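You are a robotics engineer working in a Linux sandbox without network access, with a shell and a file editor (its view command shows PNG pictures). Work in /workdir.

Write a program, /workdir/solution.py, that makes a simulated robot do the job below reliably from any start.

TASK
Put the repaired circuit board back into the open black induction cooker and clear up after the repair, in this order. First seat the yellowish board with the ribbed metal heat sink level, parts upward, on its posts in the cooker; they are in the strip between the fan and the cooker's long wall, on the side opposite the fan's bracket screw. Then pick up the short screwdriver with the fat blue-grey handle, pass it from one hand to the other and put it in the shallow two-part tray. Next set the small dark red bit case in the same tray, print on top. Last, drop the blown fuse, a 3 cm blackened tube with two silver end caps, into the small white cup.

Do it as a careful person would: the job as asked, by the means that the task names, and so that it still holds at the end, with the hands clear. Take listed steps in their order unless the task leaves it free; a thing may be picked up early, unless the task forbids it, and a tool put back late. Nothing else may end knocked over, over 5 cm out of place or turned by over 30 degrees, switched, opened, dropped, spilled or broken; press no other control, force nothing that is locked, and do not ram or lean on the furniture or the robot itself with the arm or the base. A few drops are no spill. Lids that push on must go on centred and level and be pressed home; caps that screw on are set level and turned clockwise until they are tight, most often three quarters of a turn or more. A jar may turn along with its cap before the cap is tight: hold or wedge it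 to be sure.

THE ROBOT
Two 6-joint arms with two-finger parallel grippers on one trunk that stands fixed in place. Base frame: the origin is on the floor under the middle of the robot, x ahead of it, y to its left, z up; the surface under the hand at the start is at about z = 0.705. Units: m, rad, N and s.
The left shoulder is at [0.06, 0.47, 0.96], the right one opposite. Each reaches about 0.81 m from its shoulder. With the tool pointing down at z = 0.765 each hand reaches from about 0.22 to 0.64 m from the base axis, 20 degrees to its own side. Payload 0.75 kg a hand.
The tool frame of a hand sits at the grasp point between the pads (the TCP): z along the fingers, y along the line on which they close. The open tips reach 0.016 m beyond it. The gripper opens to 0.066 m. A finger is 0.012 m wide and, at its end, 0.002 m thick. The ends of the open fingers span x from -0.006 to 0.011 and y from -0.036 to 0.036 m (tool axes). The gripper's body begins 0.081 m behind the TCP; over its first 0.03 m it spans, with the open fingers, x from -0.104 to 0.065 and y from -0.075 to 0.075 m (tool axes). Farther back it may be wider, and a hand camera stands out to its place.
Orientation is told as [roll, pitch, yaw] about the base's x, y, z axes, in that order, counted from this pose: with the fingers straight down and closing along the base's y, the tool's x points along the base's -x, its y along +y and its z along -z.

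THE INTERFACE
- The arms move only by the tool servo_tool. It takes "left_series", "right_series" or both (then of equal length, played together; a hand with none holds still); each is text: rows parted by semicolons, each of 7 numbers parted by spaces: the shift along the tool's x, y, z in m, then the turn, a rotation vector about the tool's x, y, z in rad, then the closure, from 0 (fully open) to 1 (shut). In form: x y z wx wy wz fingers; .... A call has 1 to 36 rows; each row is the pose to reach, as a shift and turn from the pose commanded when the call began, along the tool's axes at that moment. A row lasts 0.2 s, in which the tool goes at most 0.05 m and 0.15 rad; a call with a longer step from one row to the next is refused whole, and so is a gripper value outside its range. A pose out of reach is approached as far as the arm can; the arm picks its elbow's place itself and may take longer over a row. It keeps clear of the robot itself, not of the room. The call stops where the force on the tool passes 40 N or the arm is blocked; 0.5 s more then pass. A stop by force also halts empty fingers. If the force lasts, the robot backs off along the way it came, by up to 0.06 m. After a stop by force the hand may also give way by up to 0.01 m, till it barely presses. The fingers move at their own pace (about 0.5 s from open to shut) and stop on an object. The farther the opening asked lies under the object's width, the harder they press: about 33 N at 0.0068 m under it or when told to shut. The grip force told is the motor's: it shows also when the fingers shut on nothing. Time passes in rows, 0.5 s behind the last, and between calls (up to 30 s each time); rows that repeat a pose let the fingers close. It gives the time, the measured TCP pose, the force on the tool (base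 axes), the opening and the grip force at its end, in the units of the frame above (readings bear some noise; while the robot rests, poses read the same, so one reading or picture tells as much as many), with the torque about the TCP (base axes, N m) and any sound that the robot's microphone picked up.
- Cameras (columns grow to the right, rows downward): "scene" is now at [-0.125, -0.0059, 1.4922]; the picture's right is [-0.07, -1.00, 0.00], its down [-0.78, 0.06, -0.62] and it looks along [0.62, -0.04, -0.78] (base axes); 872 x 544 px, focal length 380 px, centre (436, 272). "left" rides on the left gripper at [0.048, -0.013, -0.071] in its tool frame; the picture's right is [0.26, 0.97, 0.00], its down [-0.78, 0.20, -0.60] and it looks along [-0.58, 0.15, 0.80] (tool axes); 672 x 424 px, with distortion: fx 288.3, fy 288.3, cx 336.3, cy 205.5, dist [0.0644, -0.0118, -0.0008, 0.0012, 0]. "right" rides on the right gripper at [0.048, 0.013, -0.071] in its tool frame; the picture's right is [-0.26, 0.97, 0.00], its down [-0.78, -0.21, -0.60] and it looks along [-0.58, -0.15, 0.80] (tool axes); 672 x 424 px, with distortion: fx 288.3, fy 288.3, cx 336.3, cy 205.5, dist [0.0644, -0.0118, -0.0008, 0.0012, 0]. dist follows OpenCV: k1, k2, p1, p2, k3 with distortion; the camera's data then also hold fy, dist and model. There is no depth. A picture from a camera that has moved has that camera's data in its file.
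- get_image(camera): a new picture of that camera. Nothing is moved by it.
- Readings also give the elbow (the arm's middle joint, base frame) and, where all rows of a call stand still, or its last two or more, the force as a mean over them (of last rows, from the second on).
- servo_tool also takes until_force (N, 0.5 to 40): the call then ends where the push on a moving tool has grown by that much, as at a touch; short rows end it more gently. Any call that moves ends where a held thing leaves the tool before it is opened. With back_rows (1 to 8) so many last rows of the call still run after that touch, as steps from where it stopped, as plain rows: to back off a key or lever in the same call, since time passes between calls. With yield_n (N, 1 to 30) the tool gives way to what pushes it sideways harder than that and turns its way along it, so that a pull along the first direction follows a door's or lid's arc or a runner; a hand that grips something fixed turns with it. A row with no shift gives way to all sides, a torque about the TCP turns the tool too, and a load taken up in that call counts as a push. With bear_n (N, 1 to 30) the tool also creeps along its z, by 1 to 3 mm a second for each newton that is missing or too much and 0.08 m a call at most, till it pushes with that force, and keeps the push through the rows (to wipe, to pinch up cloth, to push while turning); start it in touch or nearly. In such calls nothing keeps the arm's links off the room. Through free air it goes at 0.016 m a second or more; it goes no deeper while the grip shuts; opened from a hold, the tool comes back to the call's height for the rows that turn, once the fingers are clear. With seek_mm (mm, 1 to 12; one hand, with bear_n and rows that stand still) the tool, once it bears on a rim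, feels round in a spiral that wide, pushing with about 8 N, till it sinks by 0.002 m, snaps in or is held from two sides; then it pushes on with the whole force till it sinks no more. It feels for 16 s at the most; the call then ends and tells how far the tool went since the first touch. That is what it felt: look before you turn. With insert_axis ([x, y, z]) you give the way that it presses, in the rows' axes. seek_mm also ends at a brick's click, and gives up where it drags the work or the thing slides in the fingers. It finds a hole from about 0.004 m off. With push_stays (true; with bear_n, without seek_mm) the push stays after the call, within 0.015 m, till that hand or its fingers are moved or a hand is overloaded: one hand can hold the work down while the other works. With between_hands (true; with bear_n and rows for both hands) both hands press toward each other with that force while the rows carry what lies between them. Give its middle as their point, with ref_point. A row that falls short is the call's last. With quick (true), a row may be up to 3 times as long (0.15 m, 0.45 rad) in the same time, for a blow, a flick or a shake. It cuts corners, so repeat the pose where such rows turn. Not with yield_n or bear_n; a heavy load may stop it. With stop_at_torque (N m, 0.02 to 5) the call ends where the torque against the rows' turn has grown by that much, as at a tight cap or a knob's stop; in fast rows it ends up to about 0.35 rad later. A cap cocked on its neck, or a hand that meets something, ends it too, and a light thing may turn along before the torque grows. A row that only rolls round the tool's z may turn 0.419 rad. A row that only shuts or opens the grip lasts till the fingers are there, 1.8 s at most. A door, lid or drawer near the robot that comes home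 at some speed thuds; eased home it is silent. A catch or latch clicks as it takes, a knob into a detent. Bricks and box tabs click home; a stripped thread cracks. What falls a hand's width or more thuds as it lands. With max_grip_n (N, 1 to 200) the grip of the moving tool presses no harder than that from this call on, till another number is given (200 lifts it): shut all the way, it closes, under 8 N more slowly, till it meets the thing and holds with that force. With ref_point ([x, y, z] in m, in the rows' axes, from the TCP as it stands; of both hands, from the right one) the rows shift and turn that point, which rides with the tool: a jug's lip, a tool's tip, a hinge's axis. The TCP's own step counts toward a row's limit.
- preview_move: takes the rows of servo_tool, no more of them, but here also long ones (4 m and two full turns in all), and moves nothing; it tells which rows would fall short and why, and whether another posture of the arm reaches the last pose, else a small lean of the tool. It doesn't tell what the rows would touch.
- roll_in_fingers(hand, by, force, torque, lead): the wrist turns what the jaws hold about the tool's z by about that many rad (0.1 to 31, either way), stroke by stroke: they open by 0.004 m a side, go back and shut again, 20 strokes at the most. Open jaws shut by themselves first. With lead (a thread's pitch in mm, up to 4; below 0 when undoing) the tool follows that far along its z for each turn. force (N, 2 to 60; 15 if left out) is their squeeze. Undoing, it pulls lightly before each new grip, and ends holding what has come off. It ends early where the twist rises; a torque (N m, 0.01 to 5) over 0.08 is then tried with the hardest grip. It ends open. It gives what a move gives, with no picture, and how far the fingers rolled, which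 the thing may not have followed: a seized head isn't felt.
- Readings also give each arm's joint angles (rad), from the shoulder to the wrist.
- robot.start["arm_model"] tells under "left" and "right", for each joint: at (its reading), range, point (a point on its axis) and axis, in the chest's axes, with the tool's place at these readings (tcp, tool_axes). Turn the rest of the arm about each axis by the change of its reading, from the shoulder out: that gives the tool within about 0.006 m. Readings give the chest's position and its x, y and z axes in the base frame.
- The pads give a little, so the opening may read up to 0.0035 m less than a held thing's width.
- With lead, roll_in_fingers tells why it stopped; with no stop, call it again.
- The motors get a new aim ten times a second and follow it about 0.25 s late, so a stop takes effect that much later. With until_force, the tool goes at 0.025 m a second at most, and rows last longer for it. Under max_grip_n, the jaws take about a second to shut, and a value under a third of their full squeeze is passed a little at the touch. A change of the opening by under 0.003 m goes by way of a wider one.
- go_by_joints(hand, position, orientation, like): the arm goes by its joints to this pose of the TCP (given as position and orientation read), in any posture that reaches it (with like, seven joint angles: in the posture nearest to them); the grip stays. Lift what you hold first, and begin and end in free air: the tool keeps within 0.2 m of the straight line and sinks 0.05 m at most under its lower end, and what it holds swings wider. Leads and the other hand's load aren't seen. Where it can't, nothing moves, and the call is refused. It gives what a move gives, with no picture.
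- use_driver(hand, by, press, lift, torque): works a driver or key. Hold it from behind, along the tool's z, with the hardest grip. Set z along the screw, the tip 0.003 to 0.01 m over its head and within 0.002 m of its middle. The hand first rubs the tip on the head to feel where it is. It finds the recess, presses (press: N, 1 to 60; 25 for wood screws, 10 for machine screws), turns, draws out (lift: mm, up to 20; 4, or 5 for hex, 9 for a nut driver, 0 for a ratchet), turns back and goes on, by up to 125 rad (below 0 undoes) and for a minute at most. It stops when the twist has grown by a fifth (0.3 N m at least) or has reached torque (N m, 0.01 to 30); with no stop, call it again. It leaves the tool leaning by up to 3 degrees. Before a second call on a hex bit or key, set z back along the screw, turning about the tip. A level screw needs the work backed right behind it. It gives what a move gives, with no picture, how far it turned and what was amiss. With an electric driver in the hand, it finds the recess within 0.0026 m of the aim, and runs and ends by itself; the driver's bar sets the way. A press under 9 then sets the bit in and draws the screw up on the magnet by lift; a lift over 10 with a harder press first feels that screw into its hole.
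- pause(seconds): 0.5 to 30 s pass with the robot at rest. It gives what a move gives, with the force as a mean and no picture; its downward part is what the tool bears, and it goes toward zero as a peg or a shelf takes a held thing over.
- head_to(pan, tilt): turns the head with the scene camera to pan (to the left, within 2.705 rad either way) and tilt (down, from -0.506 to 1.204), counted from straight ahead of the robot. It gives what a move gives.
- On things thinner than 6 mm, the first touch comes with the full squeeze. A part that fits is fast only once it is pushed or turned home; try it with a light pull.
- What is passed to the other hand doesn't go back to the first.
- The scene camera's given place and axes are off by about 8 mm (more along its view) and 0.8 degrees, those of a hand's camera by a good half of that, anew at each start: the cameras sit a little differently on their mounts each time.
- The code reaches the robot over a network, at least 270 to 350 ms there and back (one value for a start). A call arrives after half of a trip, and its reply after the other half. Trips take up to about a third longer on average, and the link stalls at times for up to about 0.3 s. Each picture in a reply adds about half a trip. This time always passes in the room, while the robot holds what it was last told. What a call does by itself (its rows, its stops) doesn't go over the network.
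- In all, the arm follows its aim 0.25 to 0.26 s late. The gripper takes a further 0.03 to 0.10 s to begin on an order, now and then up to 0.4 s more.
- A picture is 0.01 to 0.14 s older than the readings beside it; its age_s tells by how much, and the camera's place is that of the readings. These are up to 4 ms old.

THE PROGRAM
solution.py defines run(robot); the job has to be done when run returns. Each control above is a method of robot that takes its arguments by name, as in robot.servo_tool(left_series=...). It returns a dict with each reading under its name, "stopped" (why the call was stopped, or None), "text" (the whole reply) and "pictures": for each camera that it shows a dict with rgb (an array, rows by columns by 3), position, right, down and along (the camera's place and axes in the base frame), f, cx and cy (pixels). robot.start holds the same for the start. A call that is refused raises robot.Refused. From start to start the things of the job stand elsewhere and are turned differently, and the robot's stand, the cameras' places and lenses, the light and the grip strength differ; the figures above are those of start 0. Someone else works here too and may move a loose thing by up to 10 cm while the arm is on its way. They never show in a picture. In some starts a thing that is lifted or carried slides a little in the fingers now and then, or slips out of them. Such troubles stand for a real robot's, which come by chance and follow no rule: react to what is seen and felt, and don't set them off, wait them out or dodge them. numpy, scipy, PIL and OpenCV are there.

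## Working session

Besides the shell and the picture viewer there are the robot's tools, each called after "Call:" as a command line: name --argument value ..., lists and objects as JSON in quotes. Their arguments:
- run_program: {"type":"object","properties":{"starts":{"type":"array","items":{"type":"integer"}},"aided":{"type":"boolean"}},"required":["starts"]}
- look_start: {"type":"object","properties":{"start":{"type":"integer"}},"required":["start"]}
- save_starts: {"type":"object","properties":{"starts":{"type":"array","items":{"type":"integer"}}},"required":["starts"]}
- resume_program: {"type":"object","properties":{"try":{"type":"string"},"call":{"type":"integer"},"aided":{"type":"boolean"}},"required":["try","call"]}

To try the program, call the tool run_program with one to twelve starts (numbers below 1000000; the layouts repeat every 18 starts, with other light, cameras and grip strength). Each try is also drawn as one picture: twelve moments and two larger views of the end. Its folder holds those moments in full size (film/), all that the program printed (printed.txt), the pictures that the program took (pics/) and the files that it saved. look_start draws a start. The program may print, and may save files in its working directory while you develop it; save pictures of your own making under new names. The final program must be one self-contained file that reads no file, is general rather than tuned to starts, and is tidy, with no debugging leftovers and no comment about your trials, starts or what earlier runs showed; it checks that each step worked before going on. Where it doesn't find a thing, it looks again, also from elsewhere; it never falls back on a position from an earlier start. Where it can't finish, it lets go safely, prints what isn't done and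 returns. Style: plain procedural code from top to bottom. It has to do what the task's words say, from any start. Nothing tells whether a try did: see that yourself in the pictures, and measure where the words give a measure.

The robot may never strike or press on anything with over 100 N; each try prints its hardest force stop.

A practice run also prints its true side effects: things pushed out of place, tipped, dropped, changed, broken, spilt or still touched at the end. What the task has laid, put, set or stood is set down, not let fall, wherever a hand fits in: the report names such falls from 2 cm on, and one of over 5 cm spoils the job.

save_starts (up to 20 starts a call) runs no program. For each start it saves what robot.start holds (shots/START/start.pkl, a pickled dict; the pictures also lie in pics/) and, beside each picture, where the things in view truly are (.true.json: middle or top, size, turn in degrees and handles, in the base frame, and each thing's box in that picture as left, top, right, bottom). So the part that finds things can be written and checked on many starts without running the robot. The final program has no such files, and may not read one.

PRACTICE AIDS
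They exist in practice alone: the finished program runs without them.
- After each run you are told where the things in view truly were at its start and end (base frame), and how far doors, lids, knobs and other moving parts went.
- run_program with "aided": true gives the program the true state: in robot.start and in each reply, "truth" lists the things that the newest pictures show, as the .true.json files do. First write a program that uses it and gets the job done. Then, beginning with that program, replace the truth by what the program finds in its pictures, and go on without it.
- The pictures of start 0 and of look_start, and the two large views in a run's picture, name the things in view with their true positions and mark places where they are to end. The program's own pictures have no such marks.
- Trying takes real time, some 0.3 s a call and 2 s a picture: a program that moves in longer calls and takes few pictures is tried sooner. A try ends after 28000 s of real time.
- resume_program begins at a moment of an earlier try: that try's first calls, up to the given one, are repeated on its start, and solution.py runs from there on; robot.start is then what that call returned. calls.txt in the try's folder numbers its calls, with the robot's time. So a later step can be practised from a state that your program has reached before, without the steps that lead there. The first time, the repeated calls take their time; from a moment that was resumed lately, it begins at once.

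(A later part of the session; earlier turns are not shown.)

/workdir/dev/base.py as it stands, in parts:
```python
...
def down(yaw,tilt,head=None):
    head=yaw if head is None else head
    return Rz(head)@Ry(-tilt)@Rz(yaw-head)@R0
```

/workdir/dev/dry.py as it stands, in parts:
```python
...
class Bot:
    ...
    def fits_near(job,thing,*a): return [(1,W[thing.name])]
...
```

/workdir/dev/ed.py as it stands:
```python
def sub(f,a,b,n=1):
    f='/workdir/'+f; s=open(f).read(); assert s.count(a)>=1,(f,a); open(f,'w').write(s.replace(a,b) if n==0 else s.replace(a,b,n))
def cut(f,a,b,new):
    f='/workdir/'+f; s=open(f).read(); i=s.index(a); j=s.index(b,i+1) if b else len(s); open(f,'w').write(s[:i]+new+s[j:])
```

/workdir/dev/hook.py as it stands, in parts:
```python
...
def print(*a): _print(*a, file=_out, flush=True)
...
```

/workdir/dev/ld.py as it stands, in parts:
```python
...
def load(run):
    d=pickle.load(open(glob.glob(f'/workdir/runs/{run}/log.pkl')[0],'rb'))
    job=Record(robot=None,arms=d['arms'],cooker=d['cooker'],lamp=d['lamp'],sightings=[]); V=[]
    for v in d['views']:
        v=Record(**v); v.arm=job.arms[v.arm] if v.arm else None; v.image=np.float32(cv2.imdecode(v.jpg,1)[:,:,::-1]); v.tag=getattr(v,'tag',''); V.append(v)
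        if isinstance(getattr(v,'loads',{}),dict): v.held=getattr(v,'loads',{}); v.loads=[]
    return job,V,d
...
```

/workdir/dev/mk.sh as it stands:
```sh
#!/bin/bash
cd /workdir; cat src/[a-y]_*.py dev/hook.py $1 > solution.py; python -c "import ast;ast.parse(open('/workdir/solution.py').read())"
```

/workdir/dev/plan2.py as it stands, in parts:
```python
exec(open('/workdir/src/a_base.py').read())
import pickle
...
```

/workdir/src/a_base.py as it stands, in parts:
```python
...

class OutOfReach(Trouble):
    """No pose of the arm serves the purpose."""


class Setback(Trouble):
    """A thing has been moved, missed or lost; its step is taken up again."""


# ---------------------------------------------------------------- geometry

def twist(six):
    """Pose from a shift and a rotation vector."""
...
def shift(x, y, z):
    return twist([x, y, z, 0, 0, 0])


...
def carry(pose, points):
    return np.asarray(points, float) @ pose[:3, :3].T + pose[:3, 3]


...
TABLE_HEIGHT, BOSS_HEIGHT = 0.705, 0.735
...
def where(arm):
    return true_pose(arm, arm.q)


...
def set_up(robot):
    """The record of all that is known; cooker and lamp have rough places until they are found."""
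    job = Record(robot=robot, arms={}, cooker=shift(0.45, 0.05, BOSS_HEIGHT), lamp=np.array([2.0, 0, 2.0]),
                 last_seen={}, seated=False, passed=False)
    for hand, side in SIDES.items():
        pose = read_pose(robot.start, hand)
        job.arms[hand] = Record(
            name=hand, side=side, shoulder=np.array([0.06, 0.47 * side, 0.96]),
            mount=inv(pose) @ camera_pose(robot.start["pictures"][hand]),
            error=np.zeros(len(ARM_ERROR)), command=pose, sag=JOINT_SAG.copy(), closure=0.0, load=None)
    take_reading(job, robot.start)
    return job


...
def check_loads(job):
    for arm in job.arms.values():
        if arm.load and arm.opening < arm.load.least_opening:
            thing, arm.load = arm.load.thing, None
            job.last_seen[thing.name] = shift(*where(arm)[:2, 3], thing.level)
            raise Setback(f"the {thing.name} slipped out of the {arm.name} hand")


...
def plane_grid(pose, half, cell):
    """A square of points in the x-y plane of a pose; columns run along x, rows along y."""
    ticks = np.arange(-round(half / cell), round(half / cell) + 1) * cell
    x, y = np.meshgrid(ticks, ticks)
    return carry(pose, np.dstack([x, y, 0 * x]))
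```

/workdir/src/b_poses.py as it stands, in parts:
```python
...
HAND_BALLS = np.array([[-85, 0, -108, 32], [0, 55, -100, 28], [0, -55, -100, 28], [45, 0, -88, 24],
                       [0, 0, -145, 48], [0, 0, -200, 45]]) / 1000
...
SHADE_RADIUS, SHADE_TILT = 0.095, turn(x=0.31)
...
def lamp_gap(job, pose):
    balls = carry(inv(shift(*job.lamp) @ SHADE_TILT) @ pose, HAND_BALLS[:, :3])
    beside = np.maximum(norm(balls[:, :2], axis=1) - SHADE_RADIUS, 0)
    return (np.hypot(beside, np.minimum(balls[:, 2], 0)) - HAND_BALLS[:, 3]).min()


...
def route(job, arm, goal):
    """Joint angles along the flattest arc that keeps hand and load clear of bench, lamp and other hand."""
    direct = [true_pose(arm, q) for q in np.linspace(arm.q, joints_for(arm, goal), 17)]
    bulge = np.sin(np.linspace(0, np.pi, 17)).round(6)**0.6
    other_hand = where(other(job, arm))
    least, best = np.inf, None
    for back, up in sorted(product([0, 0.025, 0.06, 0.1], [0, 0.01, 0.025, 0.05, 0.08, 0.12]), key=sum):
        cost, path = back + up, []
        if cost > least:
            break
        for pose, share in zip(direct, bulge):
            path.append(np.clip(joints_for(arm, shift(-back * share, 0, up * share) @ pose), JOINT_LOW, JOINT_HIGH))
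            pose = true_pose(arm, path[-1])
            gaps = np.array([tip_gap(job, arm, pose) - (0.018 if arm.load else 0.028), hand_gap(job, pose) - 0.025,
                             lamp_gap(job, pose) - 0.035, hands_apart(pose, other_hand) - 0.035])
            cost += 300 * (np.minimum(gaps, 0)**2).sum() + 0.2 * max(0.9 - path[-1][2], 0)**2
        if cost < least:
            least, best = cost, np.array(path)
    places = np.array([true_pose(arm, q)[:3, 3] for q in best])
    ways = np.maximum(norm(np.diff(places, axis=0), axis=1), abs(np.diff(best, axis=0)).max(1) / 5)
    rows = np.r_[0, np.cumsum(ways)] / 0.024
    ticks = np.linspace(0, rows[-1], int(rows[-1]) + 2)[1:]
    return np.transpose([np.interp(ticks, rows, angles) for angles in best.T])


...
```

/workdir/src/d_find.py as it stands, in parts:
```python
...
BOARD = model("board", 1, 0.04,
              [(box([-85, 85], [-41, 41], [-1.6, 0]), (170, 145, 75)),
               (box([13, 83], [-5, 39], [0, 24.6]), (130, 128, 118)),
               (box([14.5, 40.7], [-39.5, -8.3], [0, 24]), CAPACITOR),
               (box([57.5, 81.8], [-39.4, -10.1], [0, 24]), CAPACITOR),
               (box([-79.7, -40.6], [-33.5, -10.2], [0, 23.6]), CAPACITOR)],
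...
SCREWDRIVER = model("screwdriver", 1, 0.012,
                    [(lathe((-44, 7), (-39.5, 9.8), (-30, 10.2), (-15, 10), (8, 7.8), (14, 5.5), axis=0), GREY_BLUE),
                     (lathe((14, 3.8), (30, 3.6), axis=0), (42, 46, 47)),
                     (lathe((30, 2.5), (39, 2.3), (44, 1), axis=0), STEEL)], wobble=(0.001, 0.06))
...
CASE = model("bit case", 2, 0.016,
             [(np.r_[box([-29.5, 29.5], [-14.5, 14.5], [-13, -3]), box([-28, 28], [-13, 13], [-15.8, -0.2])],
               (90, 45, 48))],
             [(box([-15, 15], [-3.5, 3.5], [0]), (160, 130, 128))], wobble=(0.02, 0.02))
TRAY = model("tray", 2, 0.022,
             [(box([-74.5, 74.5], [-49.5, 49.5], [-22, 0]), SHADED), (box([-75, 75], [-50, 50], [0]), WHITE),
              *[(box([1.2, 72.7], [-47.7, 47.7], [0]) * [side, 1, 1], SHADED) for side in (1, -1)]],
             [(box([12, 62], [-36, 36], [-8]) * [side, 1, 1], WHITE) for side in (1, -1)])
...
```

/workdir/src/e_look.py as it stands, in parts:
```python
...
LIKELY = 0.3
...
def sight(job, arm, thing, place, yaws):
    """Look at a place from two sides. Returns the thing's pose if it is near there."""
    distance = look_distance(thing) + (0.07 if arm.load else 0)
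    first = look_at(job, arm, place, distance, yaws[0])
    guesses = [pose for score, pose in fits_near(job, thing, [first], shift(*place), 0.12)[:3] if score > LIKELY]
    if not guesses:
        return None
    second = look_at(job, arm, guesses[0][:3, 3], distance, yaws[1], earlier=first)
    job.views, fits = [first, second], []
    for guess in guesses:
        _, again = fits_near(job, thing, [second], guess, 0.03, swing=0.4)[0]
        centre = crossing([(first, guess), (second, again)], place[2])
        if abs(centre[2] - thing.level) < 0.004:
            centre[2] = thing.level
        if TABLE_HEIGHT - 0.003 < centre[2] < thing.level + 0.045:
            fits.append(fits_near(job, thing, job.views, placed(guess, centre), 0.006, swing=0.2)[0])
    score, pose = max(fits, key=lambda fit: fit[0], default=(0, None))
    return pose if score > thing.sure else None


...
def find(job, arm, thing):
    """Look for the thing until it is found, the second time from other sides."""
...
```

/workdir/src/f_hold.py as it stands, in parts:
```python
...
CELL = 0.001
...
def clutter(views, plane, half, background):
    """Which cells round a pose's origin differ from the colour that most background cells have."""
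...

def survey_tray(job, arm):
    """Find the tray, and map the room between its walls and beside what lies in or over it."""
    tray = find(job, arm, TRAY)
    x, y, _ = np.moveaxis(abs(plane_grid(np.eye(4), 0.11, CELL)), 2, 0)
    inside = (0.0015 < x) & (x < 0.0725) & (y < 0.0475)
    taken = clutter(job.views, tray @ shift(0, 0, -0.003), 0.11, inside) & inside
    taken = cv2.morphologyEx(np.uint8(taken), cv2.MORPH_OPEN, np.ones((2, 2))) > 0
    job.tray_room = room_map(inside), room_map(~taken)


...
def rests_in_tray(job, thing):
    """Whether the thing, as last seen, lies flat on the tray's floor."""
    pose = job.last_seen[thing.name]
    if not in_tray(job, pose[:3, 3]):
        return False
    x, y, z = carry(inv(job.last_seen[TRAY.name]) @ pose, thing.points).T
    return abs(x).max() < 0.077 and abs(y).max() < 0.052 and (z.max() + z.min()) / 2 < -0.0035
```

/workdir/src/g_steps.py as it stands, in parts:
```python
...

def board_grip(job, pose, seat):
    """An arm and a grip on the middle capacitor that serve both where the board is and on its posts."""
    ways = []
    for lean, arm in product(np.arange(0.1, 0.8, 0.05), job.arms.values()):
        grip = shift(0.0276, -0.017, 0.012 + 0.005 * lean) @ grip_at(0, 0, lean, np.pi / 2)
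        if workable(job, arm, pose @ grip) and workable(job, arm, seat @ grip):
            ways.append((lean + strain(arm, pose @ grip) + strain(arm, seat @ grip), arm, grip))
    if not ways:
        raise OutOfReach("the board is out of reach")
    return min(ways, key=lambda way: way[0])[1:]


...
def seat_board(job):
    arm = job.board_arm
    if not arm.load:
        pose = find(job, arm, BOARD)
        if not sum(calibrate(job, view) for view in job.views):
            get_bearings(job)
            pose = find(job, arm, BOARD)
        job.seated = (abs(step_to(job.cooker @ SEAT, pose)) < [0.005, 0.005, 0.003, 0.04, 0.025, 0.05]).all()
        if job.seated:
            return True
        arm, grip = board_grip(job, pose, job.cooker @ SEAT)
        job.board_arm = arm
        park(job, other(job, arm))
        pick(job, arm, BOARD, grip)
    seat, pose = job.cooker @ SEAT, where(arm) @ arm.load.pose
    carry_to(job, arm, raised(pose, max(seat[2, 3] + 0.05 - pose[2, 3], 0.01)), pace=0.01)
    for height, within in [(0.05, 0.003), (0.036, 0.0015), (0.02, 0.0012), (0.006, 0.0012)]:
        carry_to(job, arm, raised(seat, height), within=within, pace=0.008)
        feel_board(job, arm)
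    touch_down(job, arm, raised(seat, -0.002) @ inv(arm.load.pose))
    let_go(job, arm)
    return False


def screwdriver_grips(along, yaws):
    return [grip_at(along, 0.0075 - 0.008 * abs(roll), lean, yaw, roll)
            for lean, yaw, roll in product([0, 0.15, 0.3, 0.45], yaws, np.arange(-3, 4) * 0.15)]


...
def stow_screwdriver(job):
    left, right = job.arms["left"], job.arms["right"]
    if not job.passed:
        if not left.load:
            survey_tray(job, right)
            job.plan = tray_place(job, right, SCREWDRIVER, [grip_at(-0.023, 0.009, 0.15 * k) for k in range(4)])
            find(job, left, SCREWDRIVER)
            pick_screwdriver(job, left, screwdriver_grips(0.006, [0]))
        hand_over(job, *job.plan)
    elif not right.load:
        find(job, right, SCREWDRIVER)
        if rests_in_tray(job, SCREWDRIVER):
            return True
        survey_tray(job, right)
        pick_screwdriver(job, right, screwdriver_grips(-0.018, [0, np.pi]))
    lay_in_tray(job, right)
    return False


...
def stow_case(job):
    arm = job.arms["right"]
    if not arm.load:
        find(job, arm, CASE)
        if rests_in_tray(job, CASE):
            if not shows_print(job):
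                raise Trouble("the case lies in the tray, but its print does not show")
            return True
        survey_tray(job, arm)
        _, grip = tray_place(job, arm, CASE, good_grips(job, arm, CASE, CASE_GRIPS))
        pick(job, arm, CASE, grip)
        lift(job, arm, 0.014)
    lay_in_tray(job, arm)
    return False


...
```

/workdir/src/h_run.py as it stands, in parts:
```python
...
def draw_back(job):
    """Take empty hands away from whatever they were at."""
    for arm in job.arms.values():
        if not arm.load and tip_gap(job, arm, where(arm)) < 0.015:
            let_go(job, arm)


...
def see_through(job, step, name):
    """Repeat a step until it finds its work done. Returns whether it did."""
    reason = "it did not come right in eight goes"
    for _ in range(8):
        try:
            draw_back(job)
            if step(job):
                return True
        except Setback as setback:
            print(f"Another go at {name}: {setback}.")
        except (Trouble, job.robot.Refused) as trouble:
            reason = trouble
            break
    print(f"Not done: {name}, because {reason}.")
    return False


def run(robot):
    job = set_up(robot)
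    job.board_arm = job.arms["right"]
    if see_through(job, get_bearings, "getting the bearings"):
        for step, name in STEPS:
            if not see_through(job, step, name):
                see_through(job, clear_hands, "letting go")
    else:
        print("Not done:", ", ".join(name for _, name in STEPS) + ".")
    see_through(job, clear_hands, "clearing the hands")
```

View /workdir/dev/v.png

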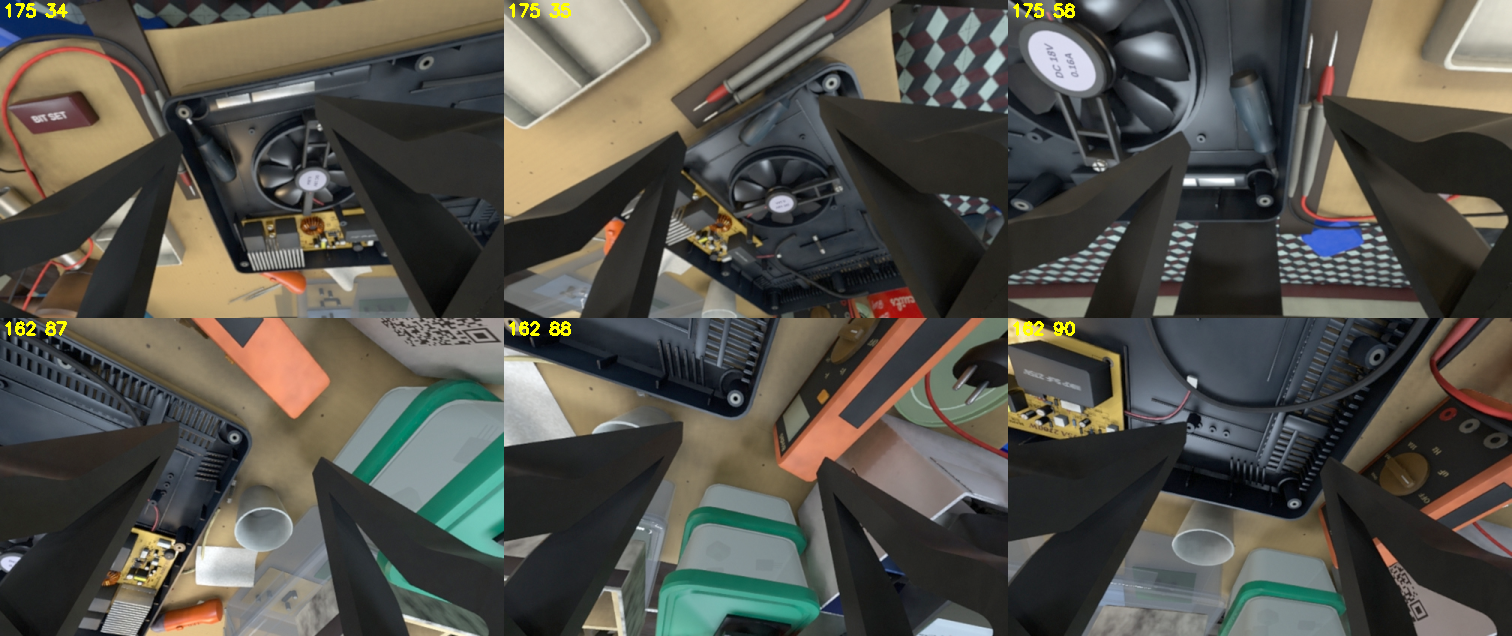

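```bash
cd /workdir; cp -r src dev/src_015; cat > dev/e1.py <<'E'
exec(open('/workdir/dev/ed.py').read())
sub('src/a_base.py','''class OutOfReach(Trouble):
    """No pose of the arm serves the purpose."""


class Setback(Trouble):
    """A thing has been moved, missed or lost; its step is taken up again."""
''','''class Setback(Trouble):
    """A thing has been moved, missed or lost; its step is taken up again."""


class OutOfReach(Setback):
    """No pose of the arm serves the purpose."""
''')
sub('src/a_base.py','last_seen={}, seated=False, passed=False)','last_seen={}, fallen=None, seated=False, passed=False)')
sub('src/a_base.py','''            thing, arm.load = arm.load.thing, None
            job.last_seen[thing.name] = shift(*where(arm)[:2, 3], thing.level)
''','''            thing, (x, y, z) = arm.load.thing, (where(arm) @ arm.load.pose)[:3, 3]
            job.last_seen[thing.name] = shift(x, y, thing.level)
            job.fallen, arm.load = thing if z > TABLE_HEIGHT + 0.045 else None, None
''')
sub('src/b_poses.py','''    balls = carry(inv(shift(*job.lamp) @ SHADE_TILT) @ pose, HAND_BALLS[:, :3])
    beside = np.maximum(norm(balls[:, :2], axis=1) - SHADE_RADIUS, 0)
    return (np.hypot(beside, np.minimum(balls[:, 2], 0)) - HAND_BALLS[:, 3]).min()
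''','''    """How far the hand would be from the lamp's shade, or from getting behind it."""
    x, y, z = carry(inv(shift(*job.lamp) @ SHADE_TILT) @ pose, HAND_BALLS[:, :3]).T
    beside = np.maximum(np.hypot(np.minimum(x, 0), y) - SHADE_RADIUS, 0)
    return (np.hypot(beside, np.minimum(z, 0)) - HAND_BALLS[:, 3]).min()
''')
sub('src/b_poses.py','''    for back, up in sorted(product([0, 0.025, 0.06, 0.1], [0, 0.01, 0.025, 0.05, 0.08, 0.12]), key=sum):''',
'''    for back, up in sorted(product([0, 0.025, 0.06, 0.1, 0.15, 0.22], [0, 0.01, 0.025, 0.05, 0.08, 0.12]), key=sum):''')
sub('src/e_look.py','''    guesses = [pose for score, pose in fits_near(job, thing, [first], shift(*place), 0.12)[:3] if score > LIKELY]
''','''    fits = sorted(fits_near(job, thing, [first], shift(*place), 0.12),
                  key=lambda fit: 0.7 * norm(fit[1][:3, 3] - place) - fit[0])
    guesses = [pose for score, pose in fits if score > LIKELY][:3]
''')
sub('src/f_hold.py','''def survey_tray(job, arm):
    """Find the tray, and map the room between its walls and beside what lies in or over it."""
    tray = find(job, arm, TRAY)
    x, y, _ = np.moveaxis(abs(plane_grid(np.eye(4), 0.11, CELL)), 2, 0)
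    inside = (0.0015 < x) & (x < 0.0725) & (y < 0.0475)
    taken = clutter(job.views, tray @ shift(0, 0, -0.003), 0.11, inside) & inside
''','''def survey_tray(job, arm, but=None):
    """Find the tray, and map the room between its walls and beside all but one thing in or over it."""
    tray = find(job, arm, TRAY)
    x, y, _ = np.moveaxis(abs(plane_grid(np.eye(4), 0.11, CELL)), 2, 0)
    inside = (0.0015 < x) & (x < 0.0725) & (y < 0.0475)
    taken = clutter(job.views, tray @ shift(0, 0, -0.003), 0.11, inside) & inside
    if but:
        cells = plane_grid(inv(job.last_seen[but.name]) @ tray, 0.11, CELL)
        taken &= (abs(cells) > but.points.max(0) + 0.008)[..., :2].any(2)
''')
sub('src/g_steps.py','''

def board_grip(''','''

def fell(job, thing):
    """Whether a thing got to its place by a fall; then it is taken up once more and set down."""
    fallen, job.fallen = job.fallen, None
    return fallen is thing


def board_grip(''')
sub('src/g_steps.py','''        if job.seated:
''','''        if not fell(job, BOARD) and job.seated:
''')
sub('src/g_steps.py','''        if rests_in_tray(job, SCREWDRIVER):
            return True
        survey_tray(job, right)
''','''        if not fell(job, SCREWDRIVER) and rests_in_tray(job, SCREWDRIVER):
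            return True
        survey_tray(job, right, but=SCREWDRIVER)
''')
sub('src/g_steps.py','''        if rests_in_tray(job, CASE):
''','''        if not fell(job, CASE) and rests_in_tray(job, CASE):
''')
sub('src/g_steps.py','''        survey_tray(job, arm)
        _, grip''','''        survey_tray(job, arm, but=CASE)
        _, grip''')
sub('src/g_steps.py','product([0, 0.15, 0.3, 0.45], yaws,','product(np.arange(-2, 4) * 0.15, yaws,')
cut('src/h_run.py','    reason = "it did not','def run(','''    for _ in range(8):
        try:
            reason = "it would not stay in place"
            draw_back(job)
            if step(job):
                return True
        except Setback as setback:
            reason = setback
            print(f"A setback in {name}: {setback}.")
        except (Trouble, job.robot.Refused) as trouble:
            reason = trouble
            break
    print(f"Not done: {name}, because {reason}.")
    return False


''')
E
python dev/e1.py; python dev/names.py; (timeout 550 python dev/dry.py "range(0,9)" 0 > dev/d1.txt 2>&1 &  timeout 550 python dev/dry.py "range(9,18)" 0 > dev/d2.txt 2>&1; wait); cat dev/d1.txt dev/d2.txt
```

```text
unused: ['_']
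long lines: []
 0 bo:r0.40 sc:l0.00 sc:r1.15[-43 0 y120 t0.00] bi:r0.12[37 -10 y50 t0.12] fu:l0.00 steep 0.11 | 254s 48v hand 11(screwdriv) lamp 26(look scre) elbow 95(survey) apart 99(screwdriv) tip 16(screwdriv) par 45(look tray) -boar -60(board) -bit  -70(tray) -fuse -83(fuse)
 1 bo:l0.30 sc:l0.00 sc:r1.17[-41 -4 y-120 t0.33] bi:r0.24[37 -2 y70 t0.24] fu:l0.00 steep 0.14 | 268s 48v hand 11(screwdriv) lamp 25(look tray) elbow 95(survey) apart 99() tip 16(screwdriv) par 41(look cup) -boar -60(board) -bit  -55(tray) -fuse -89(fuse)
 2 bo:r0.65 sc:l0.00 sc:r1.17[41 -4 y-60 t0.33] bi:r0.12[-37 -12 y-0 t0.12] fu:l0.00 steep 0.11 | 260s 48v hand 11(screwdriv) lamp 21(screwdriv) elbow 72(screwdriv) apart 103(screwdriv) tip 15(screwdriv) par 45(look bit ) -boar -60(board) -bit  -50(tray) -fuse -81(fuse)
 3 bo:r0.65 sc:l0.00 sc:r1.16[43 -4 y-60 t0.15] bi:r0.00[-37 -10 y50 t0.00] fu:l0.00 steep 0.11 | 261s 48v hand 11(screwdriv) lamp 28(look scre) elbow 94(board) apart 101(screwdriv) tip 15(screwdriv) par 45(look bit ) -boar -60(board) -bit  -51(tray) -fuse -81(fuse)
 4 bo:r0.65 sc:l0.00 sc:r1.16[47 -2 y-70 t0.47] bi:r0.24[-37 4 y-0 t0.24] fu:l0.00 steep 0.11 | 258s 48v hand 11(screwdriv) lamp 15(screwdriv) elbow 82(screwdriv) apart 85() tip 14(screwdriv) par 44(look bit ) -boar -60(board) -bit  -50(tray) -fuse -81(fuse)
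 5 bo:l0.55 sc:l0.00 sc:r1.16[41 4 y60 t0.21] bi:r0.24[-37 -6 y60 t0.24] fu:l0.00 steep 0.16 | 266s 48v hand 11(screwdriv) lamp 25(look scre) elbow 67(tray) apart 101(screwdriv) tip 15(screwdriv) par 44(look cup) -boar -60(board) -bit  -48(tray) -fuse -83(fuse)
 6 bo:r0.60 sc:l0.00 sc:r1.15[-43 0 y120 t0.00] bi:r0.12[37 -10 y50 t0.12] fu:l0.15 steep 0.22 | 258s 48v hand 11(screwdriv) lamp 25(look bit ) elbow 85(fuse) apart 99(screwdriv) tip 12(tray) par 42(look cup) -boar -60(board) -bit  -50(tray) -fuse -70(fuse)
 7 bo:r0.35 sc:l0.00 sc:r1.16[33 4 y120 t0.21] bi:r0.12[-37 -2 y80 t0.12] fu:l0.00 steep 0.13 | 253s 48v hand 11(screwdriv) lamp 27(look scre) elbow 94(cup) apart 101(screwdriv) tip 15(screwdriv) par 42(look tray) -boar -60(board) -bit  -50(tray) -fuse -76(fuse)
 8 bo:l0.75 sc:l0.00 sc:r1.16[43 -4 y-60 t0.15] bi:r0.24[-37 -2 y70 t0.24] fu:l0.00 steep 0.13 | 272s 48v hand 11(board) lamp 26(look bit ) elbow 74(screwdriv) apart 101(screwdriv) tip 15(screwdriv) par 39(look tray) -boar -60(board) -bit  -48(tray) -fuse -76(fuse)
 9 bo:r0.35 sc:l0.00 sc:r1.16[-43 -4 y-120 t0.15] bi:r0.00[37 8 y-0 t0.00] fu:l0.00 steep 0.13 | 256s 48v hand 11(screwdriv) lamp 27(look tray) elbow 88(cup) apart 101(screwdriv) tip 14(screwdriv) par 42(look cup) -boar -60(board) -bit  -51(tray) -fuse -76(fuse)
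10 bo:l0.30 sc:l0.00 sc:r1.15[-43 0 y120 t0.00] bi:r0.12[37 -10 y50 t0.12] fu:l0.00 steep 0.11 | 263s 48v hand 11(screwdriv) lamp 26(look bit ) elbow 95(survey) apart 99(screwdriv) tip 11(tray) par 43(look boar) -boar -60(board) -bit  -53(tray) -fuse -83(fuse)
11 bo:r0.35 sc:l0.00 sc:r1.15[35 2 y120 t0.30] bi:r0.00[-37 -12 y-0 t0.00] fu:l0.00 steep 0.19 | 257s 48v hand 11(screwdriv) lamp 25(look tray) elbow 90(cup) apart 99(screwdriv) tip 15(screwdriv) par 42(look cup) -boar -60(board) -bit  -51(tray) -fuse -76(fuse)
12 bo:r0.65 sc:l0.00 sc:r1.17[41 -2 y-70 t0.33] bi:r0.24[-37 -6 y120 t0.24] fu:l0.00 steep 0.11 | 263s 48v hand 11(screwdriv) lamp 25(look scre) elbow 77(screwdriv) apart 84() tip 15(screwdriv) par 45(look scre) -boar -60(board) -bit  -49(tray) -fuse -81(fuse)
13 bo:l0.30 sc:l0.00 sc:r1.17[41 -4 y-60 t0.33] bi:r0.00[-37 -12 y0 t0.00] fu:l0.00 steep 0.11 | 265s 48v hand 11(screwdriv) lamp 26(look tray) elbow 82(screwdriv) apart 103(screwdriv) tip 9(screwdriv) par 43(look boar) -boar -60(board) -bit  -51(tray) -fuse -83(fuse)
14 bo:r0.40 sc:l0.00 sc:r1.15[31 -2 y-120 t0.15] bi:r0.24[-37 2 y90 t0.24] fu:l0.00 steep 0.17 | 255s 48v hand 11(screwdriv) lamp 29(look bit ) elbow 95(survey) apart 101(screwdriv) tip 16(screwdriv) par 42(look tray) -boar -60(board) -bit  -48(tray) -fuse -85(fuse)
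15 bo:l0.30 sc:l0.00 sc:r1.16[-43 0 y120 t0.15] bi:r0.00[37 8 y0 t0.00] fu:l0.00 steep 0.11 | 275s 48v hand 11(screwdriv) lamp 22(screwdriv) elbow 95(survey) apart 101(screwdriv) tip 16(screwdriv) par 43(look boar) -boar -60(board) -bit  -51(tray) -fuse -83(fuse)
16 bo:r0.35 sc:l0.00 sc:r1.16[-43 -4 y-120 t0.15] bi:r0.00[37 8 y-0 t0.00] fu:l0.00 steep 0.13 | 266s 48v hand 11(screwdriv) lamp 26(look scre) elbow 94(cup) apart 101(screwdriv) tip 15(screwdriv) par 42(look cup) -boar -60(board) -bit  -51(tray) -fuse -76(fuse)
17 bo:l0.55 sc:l0.00 sc:r1.16[-41 4 y120 t0.21] bi:r0.36[37 -2 y-80 t0.36] fu:l0.00 steep 0.16 | 265s 48v hand 11(screwdriv) lamp 26(look bit ) elbow 79(screwdriv) apart 101(screwdriv) tip 12(screwdriv) par 42(look scre) -boar -60(board) -bit  -46(tray) -fuse -83(fuse)
```

```bash
cd /workdir; cat dev/g0.py; dev/mk.sh dev/full.py; python dev/names.py
```

```text
exec(open('/workdir/dev/f1.py').read())
NAMES = {'board': ('cooker circuit board', -0.0117), 'screwdriver': ('stubby screwdriver', 0), 'fuse': ('blackened fuse', 0), 'bit case': ('dark red bit case', 0.008), 'tray': ('sorting tray', 0.011), 'cup': ('parts washing cup', 0.025)}
TH={t.name:t for t in (BOARD,SCREWDRIVER,FUSE,CASE,TRAY,CUP)}
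def tv(d,v,name):
    n,dz=NAMES[name]; t=v.truth.get(n)
    if not t or v.cooker is None: return None
    return v.cooker@inv(d['true'])@shift(*t['centre'])@turn(z=np.radians(t['yaw']))@shift(0,0,dz)
def runs(p='01[02]_*'): return [os.path.basename(os.path.dirname(f)) for f in sorted(glob.glob(f'/workdir/runs/{p}/log.pkl'))]
def e4(th,P,Q):
    s=360/th.symmetry if th.symmetry else 1e-9
    return np.r_[(Q-P)[:3,3]*1e3,(np.degrees(heading(Q[:3,0])-heading(P[:3,0]))+s/2)%s-s/2]
def hand_at(job,v,h): return true_pose(job.arms[h],v.state[h][0],v.errors[h])
def masked(job,v):
    w=Record(**vars(v)); w.blockers=list(v.blockers)+[solid(carry(hand_at(job,v,h)@p,TH[n].points),0.003) for h,(n,p) in v.held.items()]; return w
def halved(view):
    return Record(**{**vars(view), "image": cv2.resize(view.image, None, fx=0.5, fy=0.5, interpolation=cv2.INTER_AREA), "focal": view.focal / 2, "centre": (view.centre - 0.5) / 2})
unused: ['_']
long lines: []
```

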